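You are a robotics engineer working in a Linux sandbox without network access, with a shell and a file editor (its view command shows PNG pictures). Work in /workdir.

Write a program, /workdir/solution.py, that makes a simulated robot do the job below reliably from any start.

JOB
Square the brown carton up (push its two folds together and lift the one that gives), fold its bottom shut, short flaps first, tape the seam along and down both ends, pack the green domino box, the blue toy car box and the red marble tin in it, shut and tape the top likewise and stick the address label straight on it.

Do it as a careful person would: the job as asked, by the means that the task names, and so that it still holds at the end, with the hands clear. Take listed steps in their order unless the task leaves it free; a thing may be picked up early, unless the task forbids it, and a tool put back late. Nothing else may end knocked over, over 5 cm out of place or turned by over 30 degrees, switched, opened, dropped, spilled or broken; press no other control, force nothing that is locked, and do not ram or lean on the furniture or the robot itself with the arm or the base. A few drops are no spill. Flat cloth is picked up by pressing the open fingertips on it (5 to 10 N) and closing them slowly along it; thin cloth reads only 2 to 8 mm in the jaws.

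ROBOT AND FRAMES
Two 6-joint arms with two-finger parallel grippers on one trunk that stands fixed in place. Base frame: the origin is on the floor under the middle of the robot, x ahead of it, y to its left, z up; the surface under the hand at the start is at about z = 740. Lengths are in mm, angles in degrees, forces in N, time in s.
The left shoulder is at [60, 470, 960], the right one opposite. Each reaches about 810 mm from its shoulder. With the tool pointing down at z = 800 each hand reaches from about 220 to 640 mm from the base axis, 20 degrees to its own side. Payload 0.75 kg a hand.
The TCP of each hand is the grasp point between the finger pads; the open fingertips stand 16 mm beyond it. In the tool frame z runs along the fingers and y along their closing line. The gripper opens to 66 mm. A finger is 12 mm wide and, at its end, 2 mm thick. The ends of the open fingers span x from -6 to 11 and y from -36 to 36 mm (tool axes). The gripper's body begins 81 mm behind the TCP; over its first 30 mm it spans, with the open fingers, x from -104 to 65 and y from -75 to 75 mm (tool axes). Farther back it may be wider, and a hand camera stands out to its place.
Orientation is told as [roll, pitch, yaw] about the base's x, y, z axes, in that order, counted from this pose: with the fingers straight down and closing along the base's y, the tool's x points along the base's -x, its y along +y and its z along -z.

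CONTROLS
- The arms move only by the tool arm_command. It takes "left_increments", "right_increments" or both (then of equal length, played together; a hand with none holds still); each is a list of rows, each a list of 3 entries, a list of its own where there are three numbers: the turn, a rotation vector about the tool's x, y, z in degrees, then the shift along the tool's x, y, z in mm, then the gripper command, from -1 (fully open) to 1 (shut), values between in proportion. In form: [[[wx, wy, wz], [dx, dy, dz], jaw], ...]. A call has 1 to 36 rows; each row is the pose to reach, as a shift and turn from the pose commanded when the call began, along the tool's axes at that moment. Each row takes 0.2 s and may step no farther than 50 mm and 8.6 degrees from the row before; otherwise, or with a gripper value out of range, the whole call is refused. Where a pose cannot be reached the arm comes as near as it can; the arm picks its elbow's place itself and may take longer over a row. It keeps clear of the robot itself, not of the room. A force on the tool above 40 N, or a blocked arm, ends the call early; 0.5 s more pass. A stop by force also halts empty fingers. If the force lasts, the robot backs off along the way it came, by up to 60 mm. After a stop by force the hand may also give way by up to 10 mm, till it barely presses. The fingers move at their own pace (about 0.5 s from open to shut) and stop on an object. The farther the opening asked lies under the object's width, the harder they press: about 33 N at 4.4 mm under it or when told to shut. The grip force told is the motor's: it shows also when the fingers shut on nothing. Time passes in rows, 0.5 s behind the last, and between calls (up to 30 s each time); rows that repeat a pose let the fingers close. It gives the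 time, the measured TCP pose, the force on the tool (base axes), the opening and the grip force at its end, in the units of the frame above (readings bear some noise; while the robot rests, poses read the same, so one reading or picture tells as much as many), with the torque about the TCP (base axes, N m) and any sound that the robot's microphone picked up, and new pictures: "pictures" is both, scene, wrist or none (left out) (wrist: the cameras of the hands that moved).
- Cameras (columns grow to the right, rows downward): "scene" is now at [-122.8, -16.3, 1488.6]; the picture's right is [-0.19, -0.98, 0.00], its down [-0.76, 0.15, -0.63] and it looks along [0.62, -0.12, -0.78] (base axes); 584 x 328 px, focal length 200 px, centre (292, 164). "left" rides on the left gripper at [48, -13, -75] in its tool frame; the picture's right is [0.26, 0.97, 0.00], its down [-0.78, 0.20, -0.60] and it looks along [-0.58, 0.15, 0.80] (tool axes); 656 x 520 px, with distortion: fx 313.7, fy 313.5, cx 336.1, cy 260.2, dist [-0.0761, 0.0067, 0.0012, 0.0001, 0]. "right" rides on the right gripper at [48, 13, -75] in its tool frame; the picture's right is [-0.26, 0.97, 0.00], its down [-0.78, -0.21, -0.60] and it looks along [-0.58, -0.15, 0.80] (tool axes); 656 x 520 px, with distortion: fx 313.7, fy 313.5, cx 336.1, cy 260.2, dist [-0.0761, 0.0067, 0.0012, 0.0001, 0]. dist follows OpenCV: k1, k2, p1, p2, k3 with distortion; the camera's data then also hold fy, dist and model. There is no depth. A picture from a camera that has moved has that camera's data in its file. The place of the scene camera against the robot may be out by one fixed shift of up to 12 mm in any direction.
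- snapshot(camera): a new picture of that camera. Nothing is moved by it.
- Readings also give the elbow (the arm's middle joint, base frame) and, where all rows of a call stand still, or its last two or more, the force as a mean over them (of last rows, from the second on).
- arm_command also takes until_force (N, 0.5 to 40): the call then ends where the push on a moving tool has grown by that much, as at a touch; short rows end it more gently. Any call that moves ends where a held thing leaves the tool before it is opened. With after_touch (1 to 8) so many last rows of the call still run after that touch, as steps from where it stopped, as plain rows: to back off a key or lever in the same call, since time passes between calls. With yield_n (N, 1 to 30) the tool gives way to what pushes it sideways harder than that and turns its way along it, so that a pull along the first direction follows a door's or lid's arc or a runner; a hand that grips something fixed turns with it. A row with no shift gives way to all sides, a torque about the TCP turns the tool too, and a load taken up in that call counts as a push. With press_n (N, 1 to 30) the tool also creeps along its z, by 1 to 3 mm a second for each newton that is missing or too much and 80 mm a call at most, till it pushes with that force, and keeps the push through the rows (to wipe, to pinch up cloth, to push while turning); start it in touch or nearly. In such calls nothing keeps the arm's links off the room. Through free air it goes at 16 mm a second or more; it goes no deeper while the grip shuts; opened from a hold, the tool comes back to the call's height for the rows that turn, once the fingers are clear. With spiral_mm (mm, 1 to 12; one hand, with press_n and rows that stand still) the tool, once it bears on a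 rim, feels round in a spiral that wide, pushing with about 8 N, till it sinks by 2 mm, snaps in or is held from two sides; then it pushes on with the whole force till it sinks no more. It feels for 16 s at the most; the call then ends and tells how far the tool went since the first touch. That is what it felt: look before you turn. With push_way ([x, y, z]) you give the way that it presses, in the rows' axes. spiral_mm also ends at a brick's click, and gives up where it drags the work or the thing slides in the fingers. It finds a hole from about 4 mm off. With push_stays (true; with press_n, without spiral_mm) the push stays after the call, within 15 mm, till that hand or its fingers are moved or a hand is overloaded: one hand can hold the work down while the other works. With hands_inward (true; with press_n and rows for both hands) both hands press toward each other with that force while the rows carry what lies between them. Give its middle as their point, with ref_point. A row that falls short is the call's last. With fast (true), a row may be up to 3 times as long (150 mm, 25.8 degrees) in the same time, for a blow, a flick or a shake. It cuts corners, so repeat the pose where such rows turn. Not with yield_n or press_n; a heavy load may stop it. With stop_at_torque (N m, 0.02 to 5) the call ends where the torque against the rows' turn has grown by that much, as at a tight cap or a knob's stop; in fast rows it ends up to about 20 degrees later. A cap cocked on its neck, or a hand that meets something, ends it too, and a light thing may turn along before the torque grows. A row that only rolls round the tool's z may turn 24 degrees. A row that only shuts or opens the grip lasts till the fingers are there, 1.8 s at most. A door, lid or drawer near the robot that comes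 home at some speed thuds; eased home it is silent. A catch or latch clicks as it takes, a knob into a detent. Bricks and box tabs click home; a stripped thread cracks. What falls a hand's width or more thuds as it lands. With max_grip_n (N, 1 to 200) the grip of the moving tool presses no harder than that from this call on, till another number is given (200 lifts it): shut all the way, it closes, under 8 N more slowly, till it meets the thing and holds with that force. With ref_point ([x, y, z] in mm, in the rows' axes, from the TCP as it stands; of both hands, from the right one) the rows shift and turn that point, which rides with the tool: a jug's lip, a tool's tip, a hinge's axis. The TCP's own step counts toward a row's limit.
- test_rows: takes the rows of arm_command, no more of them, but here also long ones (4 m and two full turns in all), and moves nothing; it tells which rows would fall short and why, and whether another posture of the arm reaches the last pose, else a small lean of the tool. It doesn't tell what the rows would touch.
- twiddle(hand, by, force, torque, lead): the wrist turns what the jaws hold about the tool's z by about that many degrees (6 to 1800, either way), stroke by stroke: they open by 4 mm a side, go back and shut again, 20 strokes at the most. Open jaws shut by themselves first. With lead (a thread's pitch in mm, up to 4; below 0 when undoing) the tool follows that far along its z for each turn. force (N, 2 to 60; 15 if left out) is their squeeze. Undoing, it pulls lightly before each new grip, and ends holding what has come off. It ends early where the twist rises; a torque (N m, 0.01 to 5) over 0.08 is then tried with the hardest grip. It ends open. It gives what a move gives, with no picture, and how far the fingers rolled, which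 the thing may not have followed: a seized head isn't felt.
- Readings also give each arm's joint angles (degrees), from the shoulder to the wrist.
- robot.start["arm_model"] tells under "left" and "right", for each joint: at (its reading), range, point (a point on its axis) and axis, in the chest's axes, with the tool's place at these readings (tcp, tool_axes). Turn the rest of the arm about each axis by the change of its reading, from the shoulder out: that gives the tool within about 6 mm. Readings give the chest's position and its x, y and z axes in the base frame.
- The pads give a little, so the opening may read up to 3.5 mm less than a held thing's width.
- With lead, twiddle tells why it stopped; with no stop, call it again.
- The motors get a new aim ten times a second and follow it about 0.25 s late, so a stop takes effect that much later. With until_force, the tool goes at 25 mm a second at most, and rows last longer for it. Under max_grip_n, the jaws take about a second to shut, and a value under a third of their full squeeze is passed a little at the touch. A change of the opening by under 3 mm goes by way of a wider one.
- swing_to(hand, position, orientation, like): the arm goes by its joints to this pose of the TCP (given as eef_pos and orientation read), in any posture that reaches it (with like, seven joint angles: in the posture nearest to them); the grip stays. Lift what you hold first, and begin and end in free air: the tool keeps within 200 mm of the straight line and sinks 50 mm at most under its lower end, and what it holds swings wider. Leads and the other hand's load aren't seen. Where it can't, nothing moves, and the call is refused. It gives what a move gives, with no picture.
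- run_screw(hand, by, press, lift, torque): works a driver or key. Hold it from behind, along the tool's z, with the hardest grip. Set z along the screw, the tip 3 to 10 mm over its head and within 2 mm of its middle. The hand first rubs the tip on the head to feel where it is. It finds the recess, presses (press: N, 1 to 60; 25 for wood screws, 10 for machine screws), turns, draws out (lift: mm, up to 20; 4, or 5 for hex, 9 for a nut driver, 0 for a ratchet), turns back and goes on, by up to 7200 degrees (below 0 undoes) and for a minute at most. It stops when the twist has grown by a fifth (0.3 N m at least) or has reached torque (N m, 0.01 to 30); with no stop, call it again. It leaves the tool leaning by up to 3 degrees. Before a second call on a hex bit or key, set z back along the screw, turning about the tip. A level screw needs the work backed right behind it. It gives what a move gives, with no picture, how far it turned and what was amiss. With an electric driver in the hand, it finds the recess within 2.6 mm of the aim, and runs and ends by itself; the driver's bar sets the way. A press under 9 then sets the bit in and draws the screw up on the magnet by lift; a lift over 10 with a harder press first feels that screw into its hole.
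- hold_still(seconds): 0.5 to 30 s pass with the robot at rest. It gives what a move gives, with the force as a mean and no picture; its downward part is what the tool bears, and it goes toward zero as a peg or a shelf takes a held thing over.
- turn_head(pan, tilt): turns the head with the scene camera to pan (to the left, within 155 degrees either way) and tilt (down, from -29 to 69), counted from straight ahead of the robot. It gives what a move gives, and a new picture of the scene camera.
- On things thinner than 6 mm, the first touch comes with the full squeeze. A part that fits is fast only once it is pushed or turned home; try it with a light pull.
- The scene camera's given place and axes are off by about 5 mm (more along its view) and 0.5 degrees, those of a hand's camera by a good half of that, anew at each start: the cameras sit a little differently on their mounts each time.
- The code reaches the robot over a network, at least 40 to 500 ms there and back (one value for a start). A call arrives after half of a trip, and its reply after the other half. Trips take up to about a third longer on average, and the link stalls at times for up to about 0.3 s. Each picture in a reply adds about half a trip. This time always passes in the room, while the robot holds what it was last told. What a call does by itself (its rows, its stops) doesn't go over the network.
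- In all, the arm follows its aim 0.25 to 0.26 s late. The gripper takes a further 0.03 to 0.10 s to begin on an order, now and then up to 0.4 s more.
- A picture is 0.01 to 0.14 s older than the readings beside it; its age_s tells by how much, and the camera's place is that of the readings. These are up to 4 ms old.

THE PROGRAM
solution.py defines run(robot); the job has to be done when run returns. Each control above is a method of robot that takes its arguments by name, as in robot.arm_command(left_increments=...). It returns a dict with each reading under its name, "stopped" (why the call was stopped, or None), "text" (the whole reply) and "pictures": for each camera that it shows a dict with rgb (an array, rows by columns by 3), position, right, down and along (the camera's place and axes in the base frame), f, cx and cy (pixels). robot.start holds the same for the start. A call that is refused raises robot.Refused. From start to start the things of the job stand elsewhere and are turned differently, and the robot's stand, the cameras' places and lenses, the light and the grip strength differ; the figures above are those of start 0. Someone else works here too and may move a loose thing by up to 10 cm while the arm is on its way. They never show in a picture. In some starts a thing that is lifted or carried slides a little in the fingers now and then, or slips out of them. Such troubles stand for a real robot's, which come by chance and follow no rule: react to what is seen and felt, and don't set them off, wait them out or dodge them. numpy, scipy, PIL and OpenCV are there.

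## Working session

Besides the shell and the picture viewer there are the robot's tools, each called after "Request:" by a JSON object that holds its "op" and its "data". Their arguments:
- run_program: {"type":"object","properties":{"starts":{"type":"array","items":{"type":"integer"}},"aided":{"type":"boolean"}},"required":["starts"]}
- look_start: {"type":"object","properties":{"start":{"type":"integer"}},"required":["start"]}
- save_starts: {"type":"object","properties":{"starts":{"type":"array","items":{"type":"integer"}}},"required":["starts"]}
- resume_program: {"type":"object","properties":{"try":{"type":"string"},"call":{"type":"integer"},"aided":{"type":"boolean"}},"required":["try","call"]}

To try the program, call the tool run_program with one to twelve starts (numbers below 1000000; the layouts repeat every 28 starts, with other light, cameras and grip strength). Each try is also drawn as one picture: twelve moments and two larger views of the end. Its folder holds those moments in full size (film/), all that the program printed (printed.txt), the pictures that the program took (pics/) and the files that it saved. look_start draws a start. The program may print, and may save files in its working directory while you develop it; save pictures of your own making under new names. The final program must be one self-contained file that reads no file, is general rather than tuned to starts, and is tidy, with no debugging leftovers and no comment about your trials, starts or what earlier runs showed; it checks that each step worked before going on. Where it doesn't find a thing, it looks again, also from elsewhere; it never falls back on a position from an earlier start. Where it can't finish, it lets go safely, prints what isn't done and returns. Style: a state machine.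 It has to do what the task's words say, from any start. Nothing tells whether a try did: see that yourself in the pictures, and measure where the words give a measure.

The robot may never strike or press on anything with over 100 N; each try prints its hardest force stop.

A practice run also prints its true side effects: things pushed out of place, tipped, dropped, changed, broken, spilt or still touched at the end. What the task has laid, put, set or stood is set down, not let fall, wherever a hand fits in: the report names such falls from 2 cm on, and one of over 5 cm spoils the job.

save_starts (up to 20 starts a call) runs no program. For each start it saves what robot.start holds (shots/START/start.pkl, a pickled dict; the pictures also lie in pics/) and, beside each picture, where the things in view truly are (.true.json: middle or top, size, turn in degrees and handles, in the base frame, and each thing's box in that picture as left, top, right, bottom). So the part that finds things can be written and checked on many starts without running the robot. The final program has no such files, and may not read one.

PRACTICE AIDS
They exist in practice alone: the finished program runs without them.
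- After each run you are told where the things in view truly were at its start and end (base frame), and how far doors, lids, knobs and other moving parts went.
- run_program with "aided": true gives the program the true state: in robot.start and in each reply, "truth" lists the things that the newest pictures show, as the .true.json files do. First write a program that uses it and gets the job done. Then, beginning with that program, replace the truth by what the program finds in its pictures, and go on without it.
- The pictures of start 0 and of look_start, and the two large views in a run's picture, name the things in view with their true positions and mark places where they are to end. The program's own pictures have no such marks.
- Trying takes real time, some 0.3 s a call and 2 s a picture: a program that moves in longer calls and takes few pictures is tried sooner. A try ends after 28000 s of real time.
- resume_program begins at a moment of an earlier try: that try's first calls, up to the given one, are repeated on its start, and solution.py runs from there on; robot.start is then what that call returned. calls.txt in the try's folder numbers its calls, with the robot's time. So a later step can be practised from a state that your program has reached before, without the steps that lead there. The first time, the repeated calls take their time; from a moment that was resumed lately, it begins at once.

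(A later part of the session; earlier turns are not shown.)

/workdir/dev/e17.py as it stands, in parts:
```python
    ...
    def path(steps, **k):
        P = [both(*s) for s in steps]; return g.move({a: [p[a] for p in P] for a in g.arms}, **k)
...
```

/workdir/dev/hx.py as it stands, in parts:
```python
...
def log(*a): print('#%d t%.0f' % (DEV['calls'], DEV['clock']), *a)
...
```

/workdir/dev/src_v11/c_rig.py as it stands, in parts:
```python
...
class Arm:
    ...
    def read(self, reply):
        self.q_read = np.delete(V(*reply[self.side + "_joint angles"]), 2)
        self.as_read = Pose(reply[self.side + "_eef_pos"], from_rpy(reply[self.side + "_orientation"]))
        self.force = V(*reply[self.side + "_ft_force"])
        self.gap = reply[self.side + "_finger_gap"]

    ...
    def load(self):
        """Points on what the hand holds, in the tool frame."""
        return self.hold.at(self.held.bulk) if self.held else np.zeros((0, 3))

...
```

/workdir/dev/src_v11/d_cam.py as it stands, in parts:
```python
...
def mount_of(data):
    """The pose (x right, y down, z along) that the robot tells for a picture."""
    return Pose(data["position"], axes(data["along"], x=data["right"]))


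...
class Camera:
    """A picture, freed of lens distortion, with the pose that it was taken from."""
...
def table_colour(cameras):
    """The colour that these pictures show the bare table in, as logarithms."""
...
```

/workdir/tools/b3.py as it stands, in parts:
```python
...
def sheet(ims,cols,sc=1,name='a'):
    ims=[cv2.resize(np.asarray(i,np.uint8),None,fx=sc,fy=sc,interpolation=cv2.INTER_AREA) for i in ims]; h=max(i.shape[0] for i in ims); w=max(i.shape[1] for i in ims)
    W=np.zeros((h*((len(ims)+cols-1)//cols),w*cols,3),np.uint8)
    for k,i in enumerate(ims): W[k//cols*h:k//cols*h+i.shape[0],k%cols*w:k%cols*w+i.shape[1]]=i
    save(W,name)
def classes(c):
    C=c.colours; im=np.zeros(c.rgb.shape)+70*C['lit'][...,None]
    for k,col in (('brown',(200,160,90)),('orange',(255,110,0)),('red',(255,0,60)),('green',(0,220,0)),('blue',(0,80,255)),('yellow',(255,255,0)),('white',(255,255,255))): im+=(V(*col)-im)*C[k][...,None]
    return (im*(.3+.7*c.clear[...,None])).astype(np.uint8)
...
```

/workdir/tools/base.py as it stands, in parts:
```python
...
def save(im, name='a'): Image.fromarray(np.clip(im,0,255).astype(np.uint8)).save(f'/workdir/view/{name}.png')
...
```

```bash
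cd /workdir && ls runs/103_start161/pics | grep png | awk -F_ '$1>=330' | tr '\n' ' '; python3 - <<'E'
from PIL import Image, ImageDraw
import glob
fs=sorted(glob.glob('/workdir/runs/103_start161/pics/*_right.png'))
fs=[f for f in fs if int(f.split('/')[-1][:3])>=380][:12]
W=Image.new('RGB',(4*400,3*317))
for i,f in enumerate(fs):
    im=Image.open(f).convert('RGB').resize((400,317)); ImageDraw.Draw(im).text((4,4),f.split('/')[-1],fill='yellow'); W.paste(im,((i%4)*400,(i//4)*317))
W.save('/workdir/view/a.png')
E
```

```text
332_left.png 336_left.png 337_right.png 338_scene.png 340_left.png 343_left.png 350_left.png 351_scene.png 365_left.png 368_left.png 369_right.png 371_scene.png 373_right.png 376_scene.png 378_right.png 381_right.png 384_right.png 387_scene.png 389_right.png 392_right.png 395_right.png 398_scene.png 400_right.png 403_right.png 406_right.png 409_scene.png 411_right.png 414_right.png 417_right.png 420_scene.png 422_right.png 427_right.png 430_right.png 433_scene.png 435_right.png 438_scene.png 440_right.png 443_scene.png 448_left.png 449_right.png 450_scene.png 452_right.png 455_scene.png 457_right.png 460_scene.png 462_right.png 465_scene.png 470_left.png 471_right.png 472_scene.png 474_right.png 477_scene.png 479_right.png 484_right.png 487_right.png 490_scene.png 492_right.png 497_right.png 500_right.png 503_scene.png 505_right.png 508_right.png 511_right.png 514_scene.png 516_right.png 520_right.png 523_right.png 526_scene.png 528_right.png 533_right.png 536_right.png 539_scene.png 541_right.png 544_scene.png 546_right.png 549_scene.png 554_left.png 555_right.png 556_scene.png 558_right.png 561_scene.png 563_right.png 566_scene.png 568_right.png 571_scene.png 576_left.png 577_right.png 578_scene.png 580_right.png 583_scene.png 585_right.png 588_right.png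 591_right.png 594_scene.png 596_right.png 601_right.png 604_right.png 607_scene.png 609_right.png 612_right.png 615_right.png 618_scene.png 620_right.png 623_right.png 626_right.png 629_scene.png 631_right.png 636_right.png 639_right.png 642_scene.png 644_right.png 647_right.png 653_left.png 654_right.png 655_scene.png 
```

View /workdir/view/a.png

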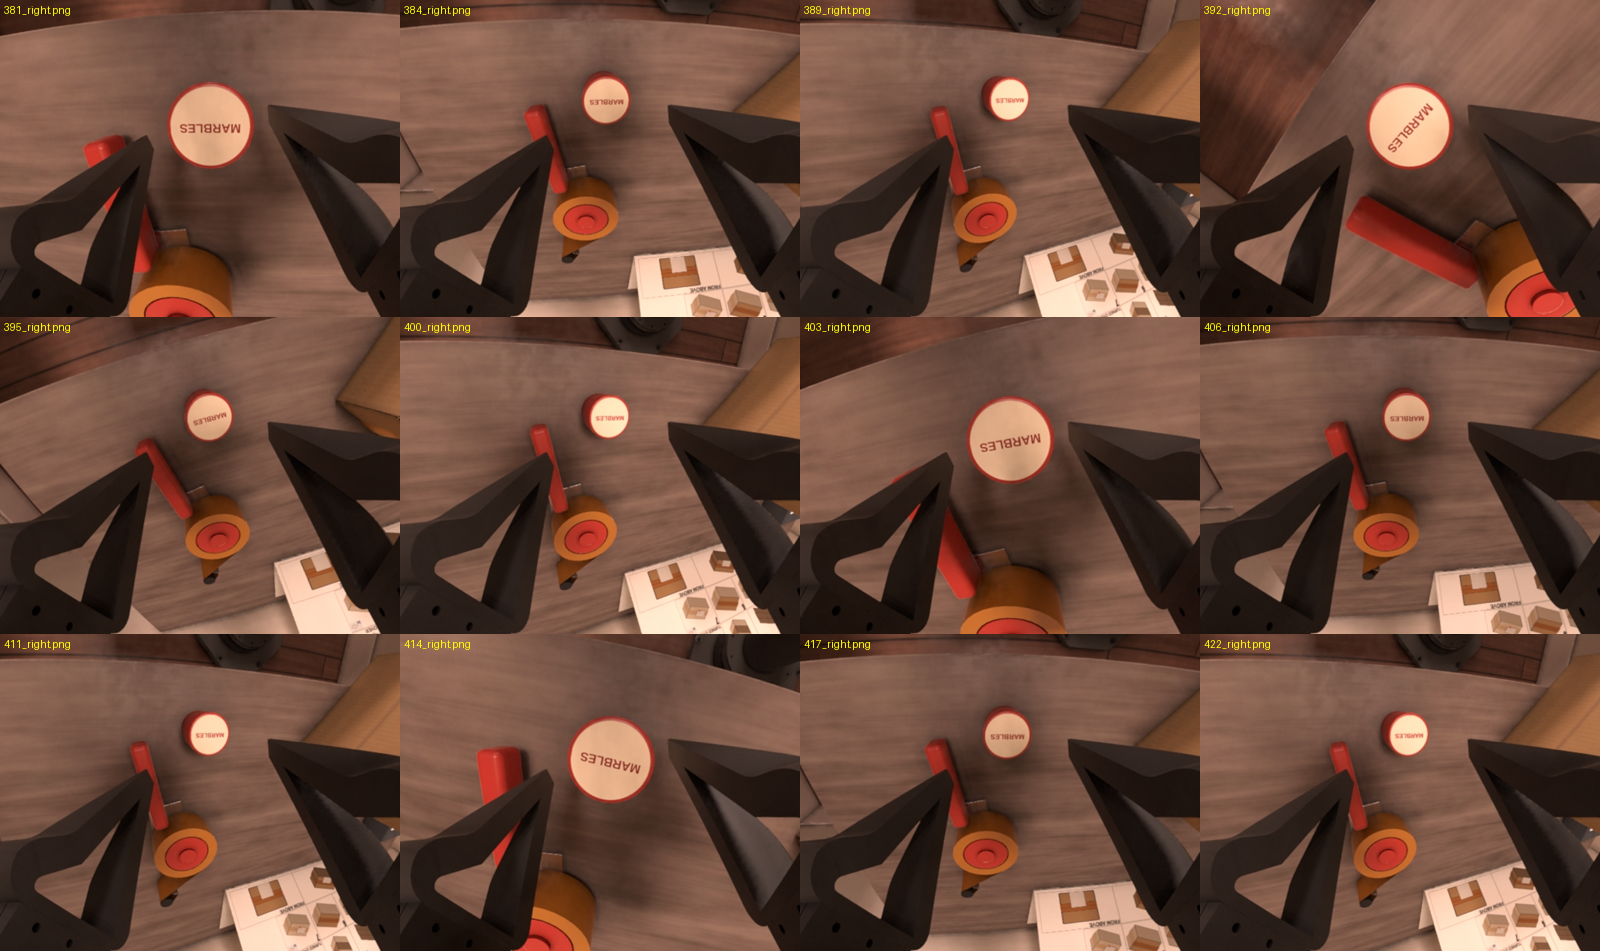

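```bash
cd /workdir && grep -n "table_colour\|Thing(" src/*.py && sed -n 1,140p src/h_job.py
```

```text
src/c_rig.py:23:        self.table_colour = None        # as that camera sees it
src/c_rig.py:110:        self.table_colour = None        # as that camera sees it
src/c_rig.py:315:        return Camera(data, pose, hands, (arm or self).table_colour)
src/d_cam.py:20:    def __init__(self, data, pose, hands=(), table_colour=None):
src/d_cam.py:23:        self.pose, self.hands, self.table_colour = pose, hands, table_colour
src/d_cam.py:68:        r, g, b = np.moveaxis(np.log(smooth + 3) - self.table_colour, 2, 0)
src/d_cam.py:93:def table_colour(cameras):
src/e_calib.py:129:                tints = np.log(camera.rgb[seen] + 3.0) - camera.table_colour
src/h_job.py:22:        self.carton = Thing("carton", lying_carton, ["brown"], angles=[FLAT])
src/h_job.py:23:        self.gun = Thing("tape gun", tape_gun, ["red", "orange"], lies=GUN_LIES,
src/h_job.py:25:        self.label = Thing("label", label, ["white"], yaws=range(-130, -45, 10),
src/h_job.py:27:        dominoes = Thing("domino box", partial(cuboid, *DOMINO_BOX), ["green"], ["white"], lies=DOMINO_LIES)
src/h_job.py:28:        car = Thing("toy car box", partial(cuboid, *CAR_BOX), ["blue"], ["white", "yellow"], lies=[Lie(41)])
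src/h_job.py:29:        marbles = Thing("marble tin", tin, ["red", "white"], lies=[Lie(55)])
src/h_job.py:59:            owner.table_colour = table_colour(cameras)
src/h_job.py:61:                camera.table_colour = owner.table_colour
src/h_job.py:713:        left.held, left.hold, self.taken_at = Thing("label", label, ["white"]), pinch(ORIGIN, twist).inv(), taken_at
src/h_job.py:743:        stuck = Thing("label", partial(cuboid, *LABEL, 0.2), ["white"], yaws=top.yaw + np.arange(45, 136, 10))

# ---------------------------------------------------------------- the job

ALL_LOOSE_THINGS = lattice((0, 1000), (-800, 800), (0, 825))
FOLD_SPOTS = 0, 15, -15, 30, -30    # where along a fold a hand may take it
MOST_TRIES = {"inspect": 30, "recover": 10, "hold_shut": 8, "fetch_gun": 8, "tape": 8, "check_tape": 8}

# By the roll that a fallen tape gun lies at: where the hand takes it, and how far it rolls it.
RIGHTING = {-180: ((-64, -17, 38), 78), -90: ((-37, -15, 22), 55), 90: ((-37, -17, 22), -44)}

# How a thing goes into the carton: the hand's lean and its grip along the thing, the thing's place along the
# carton, and its sideways tilt on entering, landing and leaving. The tilt keeps the wide gripper between the flaps.
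# All goes to the near end, so that the far flap can be folded right in.
Packing = namedtuple("Packing", "thing arm lean grip along entering landing leaving")


class Job(Bench):
    """The state machine. Each state acts, checks what came of it, and gives the next state."""

    def __init__(self, robot):
        super().__init__(robot)
        self.carton = Thing("carton", lying_carton, ["brown"], angles=[FLAT])
        self.gun = Thing("tape gun", tape_gun, ["red", "orange"], lies=GUN_LIES,
                         unseen=np.vstack([drum(*ROLLER[:2], 13, 0, 58), lattice((-10,), (-40, 0), (5, 53))]))
        self.label = Thing("label", label, ["white"], yaws=range(-130, -45, 10),
                           unseen=np.vstack([lattice((-60, 60), (-27, 92), (0, 75)), box(*LABEL, 55, 75)]))
        dominoes = Thing("domino box", partial(cuboid, *DOMINO_BOX), ["green"], ["white"], lies=DOMINO_LIES)
        car = Thing("toy car box", partial(cuboid, *CAR_BOX), ["blue"], ["white", "yellow"], lies=[Lie(41)])
        marbles = Thing("marble tin", tin, ["red", "white"], lies=[Lie(55)])
        self.things = [self.carton, self.gun, dominoes, car, self.label, marbles]
        self.to_pack = [Packing(dominoes, self.left, 15, 18, -32, -25, -25, -31),
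                        Packing(car, self.left, 20, 15, -12, 14, 3, 6),
                        Packing(marbles, self.right, -22, 0, -88, 24, 24, 27)]
        self.carton.yaws = self.label.yaws
        self.doubts = [20]                  # how far the carton's angles may be from what is expected
        self.crease = BOTTOM_UP
        self.folding_place = None           # where both hands reach the carton's ends from above
        self.work_place = None              # where they reach its long walls, and inside
        self.ends_down = False              # whether the upper short flaps have been folded right in
        self.taped = False                  # whether tape has been seen on the upper seam
        self.trouble = None                 # what last went wrong
        self.after_trouble = "calibrate"    # the state to go on from after recovering
        self.attempt = 0                    # how often the present step has been tried before

    # ------------------------------------------------------------ getting to know the cell

    def calibrate(self):
        self.fences = [ALL_LOOSE_THINGS, instruction_card(NEAREST_EDGE)]
        self.park()
        views = [View(self.picture(), None, None)]
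        for arm in self.arms:
            for q in CALIBRATION_VIEWS:
                self.travel(arm, q)
                views.append(View(self.picture(arm), arm, arm.q))
            self.park(arm)
        shared = adjust_bundle(self, views)
        for owner, arm in ((self, None), (self.left, self.left), (self.right, self.right)):
            cameras = [view.camera for view in views if view.arm is arm]
            owner.table_colour = table_colour(cameras)
            for camera in cameras:
                camera.table_colour = owner.table_colour
        level(self, [view.camera for view in views[1:]])
        if np.sum(shared[1:] < 15) > 4:
            raise Trouble("the cameras share too little to be calibrated")
        self.after_trouble = "survey"
        return "survey"

    def survey(self):
        scene = self.picture()
        for thing in self.things:
            self.find(thing, scene)
        self.edge = table_edge(scene)
        self.fences = [instruction_card(self.edge)]
        ahead = np.clip(self.edge + 95, 388, 412)
        self.folding_place, self.work_place = place(ahead, -60, -90), place(ahead, -70, -40)
        self.after_trouble = "inspect"
        return "inspect"

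    # ------------------------------------------------------------ watching the carton

    def inspect(self):
        """Look at the carton, and choose the step that it is ready for."""
        self.look_at_carton()
        if self.carton.shape is lying_carton:
            return "stand_up" if self.carton.angles[0] > 82 else "square" if self.carton.angles[0] > 5 else "make_room"
        near, far, right, left = self.carton.angles[1:]
        self.ends_down &= min(near, far) > 30
        if self.ends_down:
            self.carton.angles[1:3], self.doubts[1:3] = 95, (0, 0)
        out_of_reach, self.trouble = isinstance(self.trouble, OutOfReach), None
        if max(np.divide(self.carton.pose.gap(self.place), (24, 6))) > (0.4 if out_of_reach else 1):
            return "shift"
        if self.taped:
            return "turn_over" if self.crease == BOTTOM_UP else "stick_label"
        if self.crease == UPRIGHT and self.to_pack:
            return "pack"
        if self.ends_down and min(right, left) > 28:
            return "check_tape" if min(right, left) > 75 else "hold_shut"
        if self.crease == BOTTOM_UP:
            return "fold_sides" if self.ends_down else "fold_bottom_ends"
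        return "fold_sides" if self.ends_down and right > 28 else "close_gap"

    @property
    def place(self):
        return self.folding_place if self.crease == BOTTOM_UP and not self.ends_down else self.work_place

    def expect(self, pose, *angles):
        self.carton.pose, self.carton.angles = pose, V(*angles)

    def look_at_carton(self):
        """Measure the carton's pose and angles from both sides. Long flaps that were flat may have sprung up."""
        carton = self.carton
        for offset in (V(-80, 230, 330), V(-30, 180, 380), V(-140, 260, 300)):
            for arm in sorted(self.arms, key=lambda arm: norm(arm.tips - carton.middle)):
                self.point_camera(arm, carton.middle, offset * V(1, SIDE[arm.side], 1))
            cameras = [self.picture(arm) for arm in (self.left, self.right, None)]
            guesses = [(carton.angles, on_table(25, 12, *self.doubts))]
            if 90 in carton.angles[3:]:
                flat = V(*carton.angles[:3], 90, 90), on_table(25, 12, 2, 0, 0, 0, 0)
                sprung = np.minimum(carton.angles, (90, 95, 95, 48, 48)), on_table(25, 12, 2, 0, 0, 20, 20)
                guesses = [flat] if self.taped else [flat, sprung]
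            if self.confirm_best(carton, cameras, guesses, coarsest=32):
                return
            carton.yaws = carton.pose.yaw + np.arange(-80, 81, 10)
            self.find(carton)
        raise Trouble("the carton is not as expected")

    def approach(self, stages, jaw):
        """Bring hands to the first of the stages that they are to pass, and see that the carton has stayed put."""
        for arm in stages[0]:
            self.travel(arm, *(stage[arm] for stage in stages), jaw=jaw)
        self.settle(*stages[0])
        self.check_carton()

    def check_carton(self):
        if self.has_moved(self.carton, self.picture(), 16):
            raise Trouble("the carton has been moved")

    # ------------------------------------------------------------ squaring the carton
```

```bash
cd /workdir && cat > /tmp/t1.py <<'E'
exec(open('/workdir/tools/b3.py').read())
D='/workdir/runs/103_start161/pics/'
def cam(n,tc=None):
    d=json.load(open(D+n+'.json')); d['rgb']=np.array(Image.open(D+n+'.png').convert('RGB')); return Camera(d,mount_of(d),(),tc)
fs=sorted(glob.glob(D+'*_right.png'))[:8]
cs=[cam(os.path.basename(f)[:-4]) for f in fs]
for c,f in zip(cs,fs): t=table_colour([c]); print(f[-13:],np.exp(t)-3,t[[0,2]]-t[1])
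tc=table_colour(cs[:5])
ims=[]
for n in ('381_right','384_right','389_right'):
    c=cam(n,tc); ims+=[c.rgb[60:340,180:460],classes(c)[60:340,180:460]]
    s=cv2.GaussianBlur(c.rgb.astype(np.float32),None,.8); 
    m=(s[60:340,180:460,1]>150); p=s[60:340,180:460][m]; L=np.log(p+3)-tc; print(n,np.median(p,0),'warm',np.median(L[:,0]-L[:,1]),'cool',np.median(L[:,2]-L[:,1]),'light',np.median(L.max(1)))
sheet(ims,2,1.3)
E
python3 /tmp/t1.py
```

```text
000_right.png [129.5  92.   75.6] [ 0.3 -0.2]
032_right.png [53.1 40.  33.7] [ 0.3 -0.2]
035_right.png [51.1 40.  34.8] [ 0.2 -0.1]
037_right.png [155.7 126.  111.8] [ 0.2 -0.1]
040_right.png [30.  24.  21.5] [ 0.2 -0.1]
042_right.png [90.8 64.  52.3] [ 0.3 -0.2]
045_right.png [40.  29.5 24.6] [ 0.3 -0.2]
047_right.png [195.7 158.  139.4] [ 0.2 -0.1]
381_right [232.1 177.3 138.7] warm -9.870529e-05 cool -0.09174085 light 1.3918021
384_right [237.3 179.5 139.9] warm 0.005028248 cool -0.097471714 light 1.4133077
389_right [254.7 224.8 182.5] warm -0.13877082 cool -0.051292658 light 1.6217048
```

View /workdir/view/a.png

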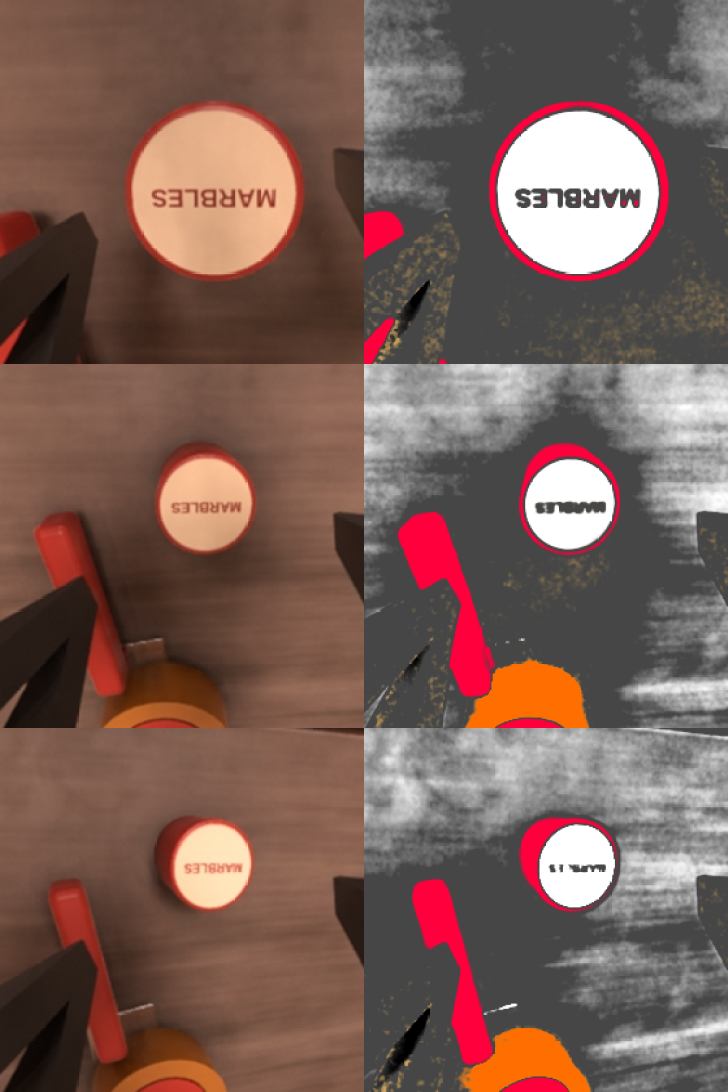

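```bash
cd /workdir && cat tools/mk && tools/mk
```

```text
#!/usr/bin/env python3
# mk [stop=a,b] [x=extra.py] [run:call ...]: build a dev solution;  mk final: the plain one
import sys, glob, pickle, zlib, base64, time, py_compile
src = ''.join(open(f).read() for f in sorted(glob.glob('/workdir/src/[a-y]_*.py')))
if sys.argv[1:] != ['final']:
    src += open('/workdir/dev/hx.py').read()
    for a in sys.argv[1:]:
        if a.startswith('stop='): src += '\nSTOP = %r\n' % a[5:].split(',')
        elif a.startswith('x='): src += open('/workdir/dev/' + a[2:]).read()
        else:
            r, c = a.split(':'); d = glob.glob('/workdir/runs/%s*' % r.replace('/', '_start'))[0] if '/' not in r else '/workdir/runs/' + r.replace('/', '_start')
            print(d.split('/')[-1], c)
            src += '\nRESUME.append(%r)\n' % base64.b64encode(zlib.compress(pickle.load(open(d + '/dev.pk', 'rb'))['hist'][int(c)]))
open('/workdir/solution.py', 'w').write(src); py_compile.compile('/workdir/solution.py', doraise=True); print('built', time.strftime('%T'))
built 17:03:13
```

Request:
{"op": "run_program", "data": {"starts": [161,164,165,166], "aided": true}}

```text
start 161: the program ran to its end; ended at 1022 s after 523 calls; force stops 0; side effects: none; picture: runs/104_start161/film.png
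truly, at the start (base frame, mm): brown carton middle [505.0, -45.0, 742.0], turned -90.0 degrees; green domino box middle [450.0, 150.0, 758.0], turned -3.0 degrees; brown carton inside top [460.0, -45.0, 828.0], turned -90.0 degrees; blue toy car box middle [546.0, 323.0, 760.0], turned -94.0 degrees; red marble tin middle [410.0, -420.0, 766.0], turned -90.0 degrees; address label middle [623.0, 190.0, 815.0], turned -90.0 degrees; brown carton back bottom flap middle [411.0, -215.0, 752.0], turned to 0.0 degrees (shut 90.0, open 0.0); brown carton front bottom flap middle [411.0, -45.0, 742.0], turned to 0.0 degrees (shut 90.0, open 0.0); brown carton left bottom flap middle [415.0, -10.0, 749.0], turned to 0.0 degrees (shut 90.0, open 0.0); brown carton back wall middle [505.0, -215.0, 752.0], turned to 178.0 degrees (shut 90.0, open 0.0); brown carton left wall middle [505.0, -10.0, 749.0], turned to 2.0 degrees (shut 90.0, open 0.0); brown carton back top flap middle [599.0, -215.0, 752.0], turned to 0.0 degrees (shut 90.0, open 0.0); brown carton left top flap middle [595.0, -10.0, 749.0], turned to 0.0 degrees (shut 90.0, open 0.0); brown carton front top flap middle [599.0, -45.0, 742.0], turned to 0.0 degrees (shut 90.0, open 0.0); label feeder middle [656.0, 190.0, 777.0], turned -90.0 degrees
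truly, at the end (base frame, mm): brown carton middle [353.0, -141.0, 792.0], turned 139.0 degrees; green domino box middle [350.0, -93.0, 765.0], turned -41.0 degrees; brown carton inside top [410.0, -75.0, 748.0], turned 139.0 degrees; blue toy car box middle [402.0, -57.0, 767.0], turned 139.0 degrees; red marble tin middle [410.0, -420.0, 766.0], turned -90.0 degrees; address label middle [623.0, 190.0, 815.0], turned -90.0 degrees; red tape gun middle [569.0, -465.0, 769.0], turned 10.0 degrees; brown carton left top flap middle [501.0, -155.0, 882.0], turned to 0.0 degrees (shut 90.0, open 0.0); brown carton front top flap middle [353.0, -141.0, 886.0], turned to 0.1 degrees (shut 90.0, open 0.0); brown carton left wall middle [501.0, -155.0, 792.0], turned to 89.3 degrees (shut 90.0, open 0.0)
truly, parts that move: brown carton back bottom flap turns from 90 (shut) to 0 (open) degrees: 0 at the start, 0 to 90.7 on the way, 90.3 at the end; brown carton front bottom flap turns from 90 (shut) to 0 (open) degrees: 0 at the start, 0 to 90.9 on the way, 90.3 at the end; brown carton left bottom flap turns from 90 (shut) to 0 (open) degrees: 0 at the start, 0 to 155.1 on the way, 90 at the end; brown carton back wall turns from 90 (shut) to 0 (open) degrees: 178 at the start, 45 to 178 on the way, 90.7 at the end; brown carton left wall turns from 90 (shut) to 0 (open) degrees: 2 at the start, 2 to 135 on the way, 89.3 at the end; brown carton back top flap turns from 90 (shut) to 0 (open) degrees: 0 at the start, -3.2 to 2 on the way, -0.6 at the end; brown carton left top flap turns from 90 (shut) to 0 (open) degrees: 0 at the start, 0 to 0 on the way, 0 at the end; brown carton front top flap turns from 90 (shut) to 0 (open) degrees: 0 at the start, -0.1 to 6.1 on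 the way, 0.1 at the end

start 164: the program ran to its end; ended at 1187 s after 529 calls; force stops 0; side effects: none; picture: runs/104_start164/film.png
truly, at the start (base frame, mm): brown carton middle [410.0, -173.0, 742.0], turned -78.0 degrees; green domino box middle [337.0, 189.0, 758.0], turned 91.0 degrees; brown carton inside top [366.0, -182.0, 828.0], turned -78.0 degrees; blue toy car box middle [245.0, 227.0, 760.0], turned -74.0 degrees; red marble tin middle [249.0, -373.0, 766.0], turned -83.0 degrees; address label middle [481.0, 166.0, 815.0], turned -106.0 degrees; brown carton left bottom flap middle [315.0, -157.0, 749.0], turned to 0.0 degrees (shut 90.0, open 0.0); brown carton front bottom flap middle [318.0, -192.0, 742.0], turned to 0.0 degrees (shut 90.0, open 0.0); brown carton left wall middle [403.0, -139.0, 749.0], turned to 2.0 degrees (shut 90.0, open 0.0); brown carton back bottom flap middle [352.0, -358.0, 752.0], turned to 0.0 degrees (shut 90.0, open 0.0); brown carton back wall middle [444.0, -340.0, 752.0], turned to 178.0 degrees (shut 90.0, open 0.0); brown carton left top flap middle [491.0, -121.0, 749.0], turned to 0.0 degrees (shut 90.0, open 0.0); brown carton front top flap middle [502.0, -154.0, 742.0], turned to 0.0 degrees (shut 90.0, open 0.0); brown carton back top flap middle [536.0, -321.0, 752.0], turned to 0.0 degrees (shut 90.0, open 0.0); label feeder middle [513.0, 156.0, 777.0], turned -106.0 degrees; red tape gun middle [509.0, -516.0, 769.0], turned -8.0 degrees
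truly, at the end (base frame, mm): brown carton middle [329.0, -147.0, 792.0], turned 138.0 degrees; address label middle [364.0, -100.0, 845.0], turned -132.0 degrees; red tape gun middle [512.0, -510.0, 769.0], turned -1.0 degrees; brown carton left top flap middle [443.0, -133.0, 839.0], turned to 90.4 degrees (shut 90.0, open 0.0); brown carton left wall middle [476.0, -161.0, 792.0], turned to 88.4 degrees (shut 90.0, open 0.0); brown carton front top flap middle [358.0, -114.0, 843.0], turned to 90.2 degrees (shut 90.0, open 0.0); label feeder middle [513.0, 156.0, 777.0], turned -106.0 degrees
truly, parts that move: brown carton left bottom flap turns from 90 (shut) to 0 (open) degrees: 0 at the start, 0 to 172 on the way, 89.8 at the end; brown carton front bottom flap turns from 90 (shut) to 0 (open) degrees: 0 at the start, 0 to 90.7 on the way, 90.2 at the end; brown carton left wall turns from 90 (shut) to 0 (open) degrees: 2 at the start, 2 to 135 on the way, 88.4 at the end; brown carton back bottom flap turns from 90 (shut) to 0 (open) degrees: 0 at the start, 0 to 90.5 on the way, 90 at the end; brown carton back wall turns from 90 (shut) to 0 (open) degrees: 178 at the start, 45 to 178 on the way, 91.6 at the end; brown carton left top flap turns from 90 (shut) to 0 (open) degrees: 0 at the start, 0 to 159.2 on the way, 90.4 at the end; brown carton front top flap turns from 90 (shut) to 0 (open) degrees: 0 at the start, -0.5 to 90.3 on the way, 90.2 at the end; brown carton back top flap turns from 90 (shut) to 0 (open) degrees: 0 at the start, -2.8 to 90.3 on the way, 90 at the end

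start 165: the program ran to its end; ended at 1181 s after 483 calls; force stops 0; side effects: none; picture: runs/104_start165/film.png
truly, at the start (base frame, mm): green domino box middle [492.0, 203.0, 758.0], turned 16.0 degrees; brown carton inside top [460.0, -45.0, 828.0], turned -90.0 degrees; blue toy car box middle [572.0, 318.0, 760.0], turned 139.0 degrees; red marble tin middle [410.0, -420.0, 766.0], turned -90.0 degrees; address label middle [623.0, 190.0, 815.0], turned -90.0 degrees; brown carton back bottom flap middle [411.0, -215.0, 752.0], turned to 0.0 degrees (shut 90.0, open 0.0); brown carton front bottom flap middle [411.0, -45.0, 742.0], turned to 0.0 degrees (shut 90.0, open 0.0); brown carton left bottom flap middle [415.0, -10.0, 749.0], turned to 0.0 degrees (shut 90.0, open 0.0); brown carton back wall middle [505.0, -215.0, 752.0], turned to 178.0 degrees (shut 90.0, open 0.0); brown carton left wall middle [505.0, -10.0, 749.0], turned to 2.0 degrees (shut 90.0, open 0.0); brown carton back top flap middle [599.0, -215.0, 752.0], turned to 0.0 degrees (shut 90.0, open 0.0); brown carton front top flap middle [599.0, -45.0, 742.0], turned to 0.0 degrees (shut 90.0, open 0.0); brown carton left top flap middle [595.0, -10.0, 749.0], turned to 0.0 degrees (shut 90.0, open 0.0)
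truly, at the end (base frame, mm): brown carton middle [355.0, -148.0, 792.0], turned 139.0 degrees; address label middle [391.0, -103.0, 845.0], turned -131.0 degrees; red tape gun middle [572.0, -468.0, 769.0], turned 10.0 degrees; brown carton left top flap middle [472.0, -135.0, 839.0], turned to 89.9 degrees (shut 90.0, open 0.0); brown carton left wall middle [504.0, -163.0, 792.0], turned to 90.0 degrees (shut 90.0, open 0.0); brown carton front top flap middle [383.0, -115.0, 843.0], turned to 90.2 degrees (shut 90.0, open 0.0); label feeder middle [656.0, 190.0, 777.0], turned -90.0 degrees
truly, parts that move: brown carton back bottom flap turns from 90 (shut) to 0 (open) degrees: 0 at the start, 0 to 90.8 on the way, 90 at the end; brown carton front bottom flap turns from 90 (shut) to 0 (open) degrees: 0 at the start, 0 to 90.9 on the way, 90.3 at the end; brown carton left bottom flap turns from 90 (shut) to 0 (open) degrees: 0 at the start, 0 to 153 on the way, 89.8 at the end; brown carton back wall turns from 90 (shut) to 0 (open) degrees: 178 at the start, 45 to 178 on the way, 90 at the end; brown carton left wall turns from 90 (shut) to 0 (open) degrees: 2 at the start, 2 to 135 on the way, 90 at the end; brown carton back top flap turns from 90 (shut) to 0 (open) degrees: 0 at the start, -2.3 to 90.3 on the way, 90 at the end; brown carton front top flap turns from 90 (shut) to 0 (open) degrees: 0 at the start, -0.3 to 90.3 on the way, 90.2 at the end; brown carton left top flap turns from 90 (shut) to 0 (open) degrees: 0 at the start, 0 to 156.8 on the way, 89.9 at the end

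start 166: the program ran to its end; ended at 1201 s after 515 calls; force stops 0; side effects: none; picture: runs/104_start166/film.png
truly, at the start (base frame, mm): brown carton middle [505.0, -45.0, 742.0], turned -90.0 degrees; green domino box middle [504.0, 132.0, 758.0], turned -176.0 degrees; brown carton inside top [460.0, -45.0, 828.0], turned -90.0 degrees; blue toy car box middle [551.0, 321.0, 760.0], turned -130.0 degrees; red marble tin middle [410.0, -420.0, 766.0], turned -90.0 degrees; address label middle [623.0, 190.0, 815.0], turned -90.0 degrees; brown carton back bottom flap middle [411.0, -215.0, 752.0], turned to 0.0 degrees (shut 90.0, open 0.0); brown carton back wall middle [505.0, -215.0, 752.0], turned to 178.0 degrees (shut 90.0, open 0.0); brown carton front bottom flap middle [411.0, -45.0, 742.0], turned to 0.0 degrees (shut 90.0, open 0.0); brown carton left bottom flap middle [415.0, -10.0, 749.0], turned to 0.0 degrees (shut 90.0, open 0.0); brown carton back top flap middle [599.0, -215.0, 752.0], turned to 0.0 degrees (shut 90.0, open 0.0); brown carton left wall middle [505.0, -10.0, 749.0], turned to 2.0 degrees (shut 90.0, open 0.0); brown carton front top flap middle [599.0, -45.0, 742.0], turned to 0.0 degrees (shut 90.0, open 0.0); brown carton left top flap middle [595.0, -10.0, 749.0], turned to 0.0 degrees (shut 90.0, open 0.0); red tape gun middle [569.0, -466.0, 769.0], turned 10.0 degrees
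truly, at the end (base frame, mm): brown carton middle [352.0, -147.0, 792.0], turned 140.0 degrees; address label middle [386.0, -98.0, 845.0], turned -129.0 degrees; red tape gun middle [573.0, -467.0, 769.0], turned 9.0 degrees; brown carton left top flap middle [466.0, -131.0, 838.0], turned to 91.5 degrees (shut 90.0, open 0.0); brown carton left wall middle [499.0, -159.0, 792.0], turned to 88.4 degrees (shut 90.0, open 0.0); brown carton front top flap middle [380.0, -114.0, 843.0], turned to 90.2 degrees (shut 90.0, open 0.0)
truly, parts that move: brown carton back bottom flap turns from 90 (shut) to 0 (open) degrees: 0 at the start, 0 to 90.5 on the way, 90 at the end; brown carton back wall turns from 90 (shut) to 0 (open) degrees: 178 at the start, 45 to 178 on the way, 91.6 at the end; brown carton front bottom flap turns from 90 (shut) to 0 (open) degrees: 0 at the start, 0 to 90.7 on the way, 90.2 at the end; brown carton left bottom flap turns from 90 (shut) to 0 (open) degrees: 0 at the start, 0 to 159.3 on the way, 89.8 at the end; brown carton back top flap turns from 90 (shut) to 0 (open) degrees: 0 at the start, -3.1 to 90.3 on the way, 90 at the end; brown carton left wall turns from 90 (shut) to 0 (open) degrees: 2 at the start, 2 to 135 on the way, 88.4 at the end; brown carton front top flap turns from 90 (shut) to 0 (open) degrees: 0 at the start, 0 to 90.4 on the way, 90.2 at the end; brown carton left top flap turns from 90 (shut) to 0 (open) degrees: 0 at the start, 0 to 161.3 on the way, 91.5 at the end
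```

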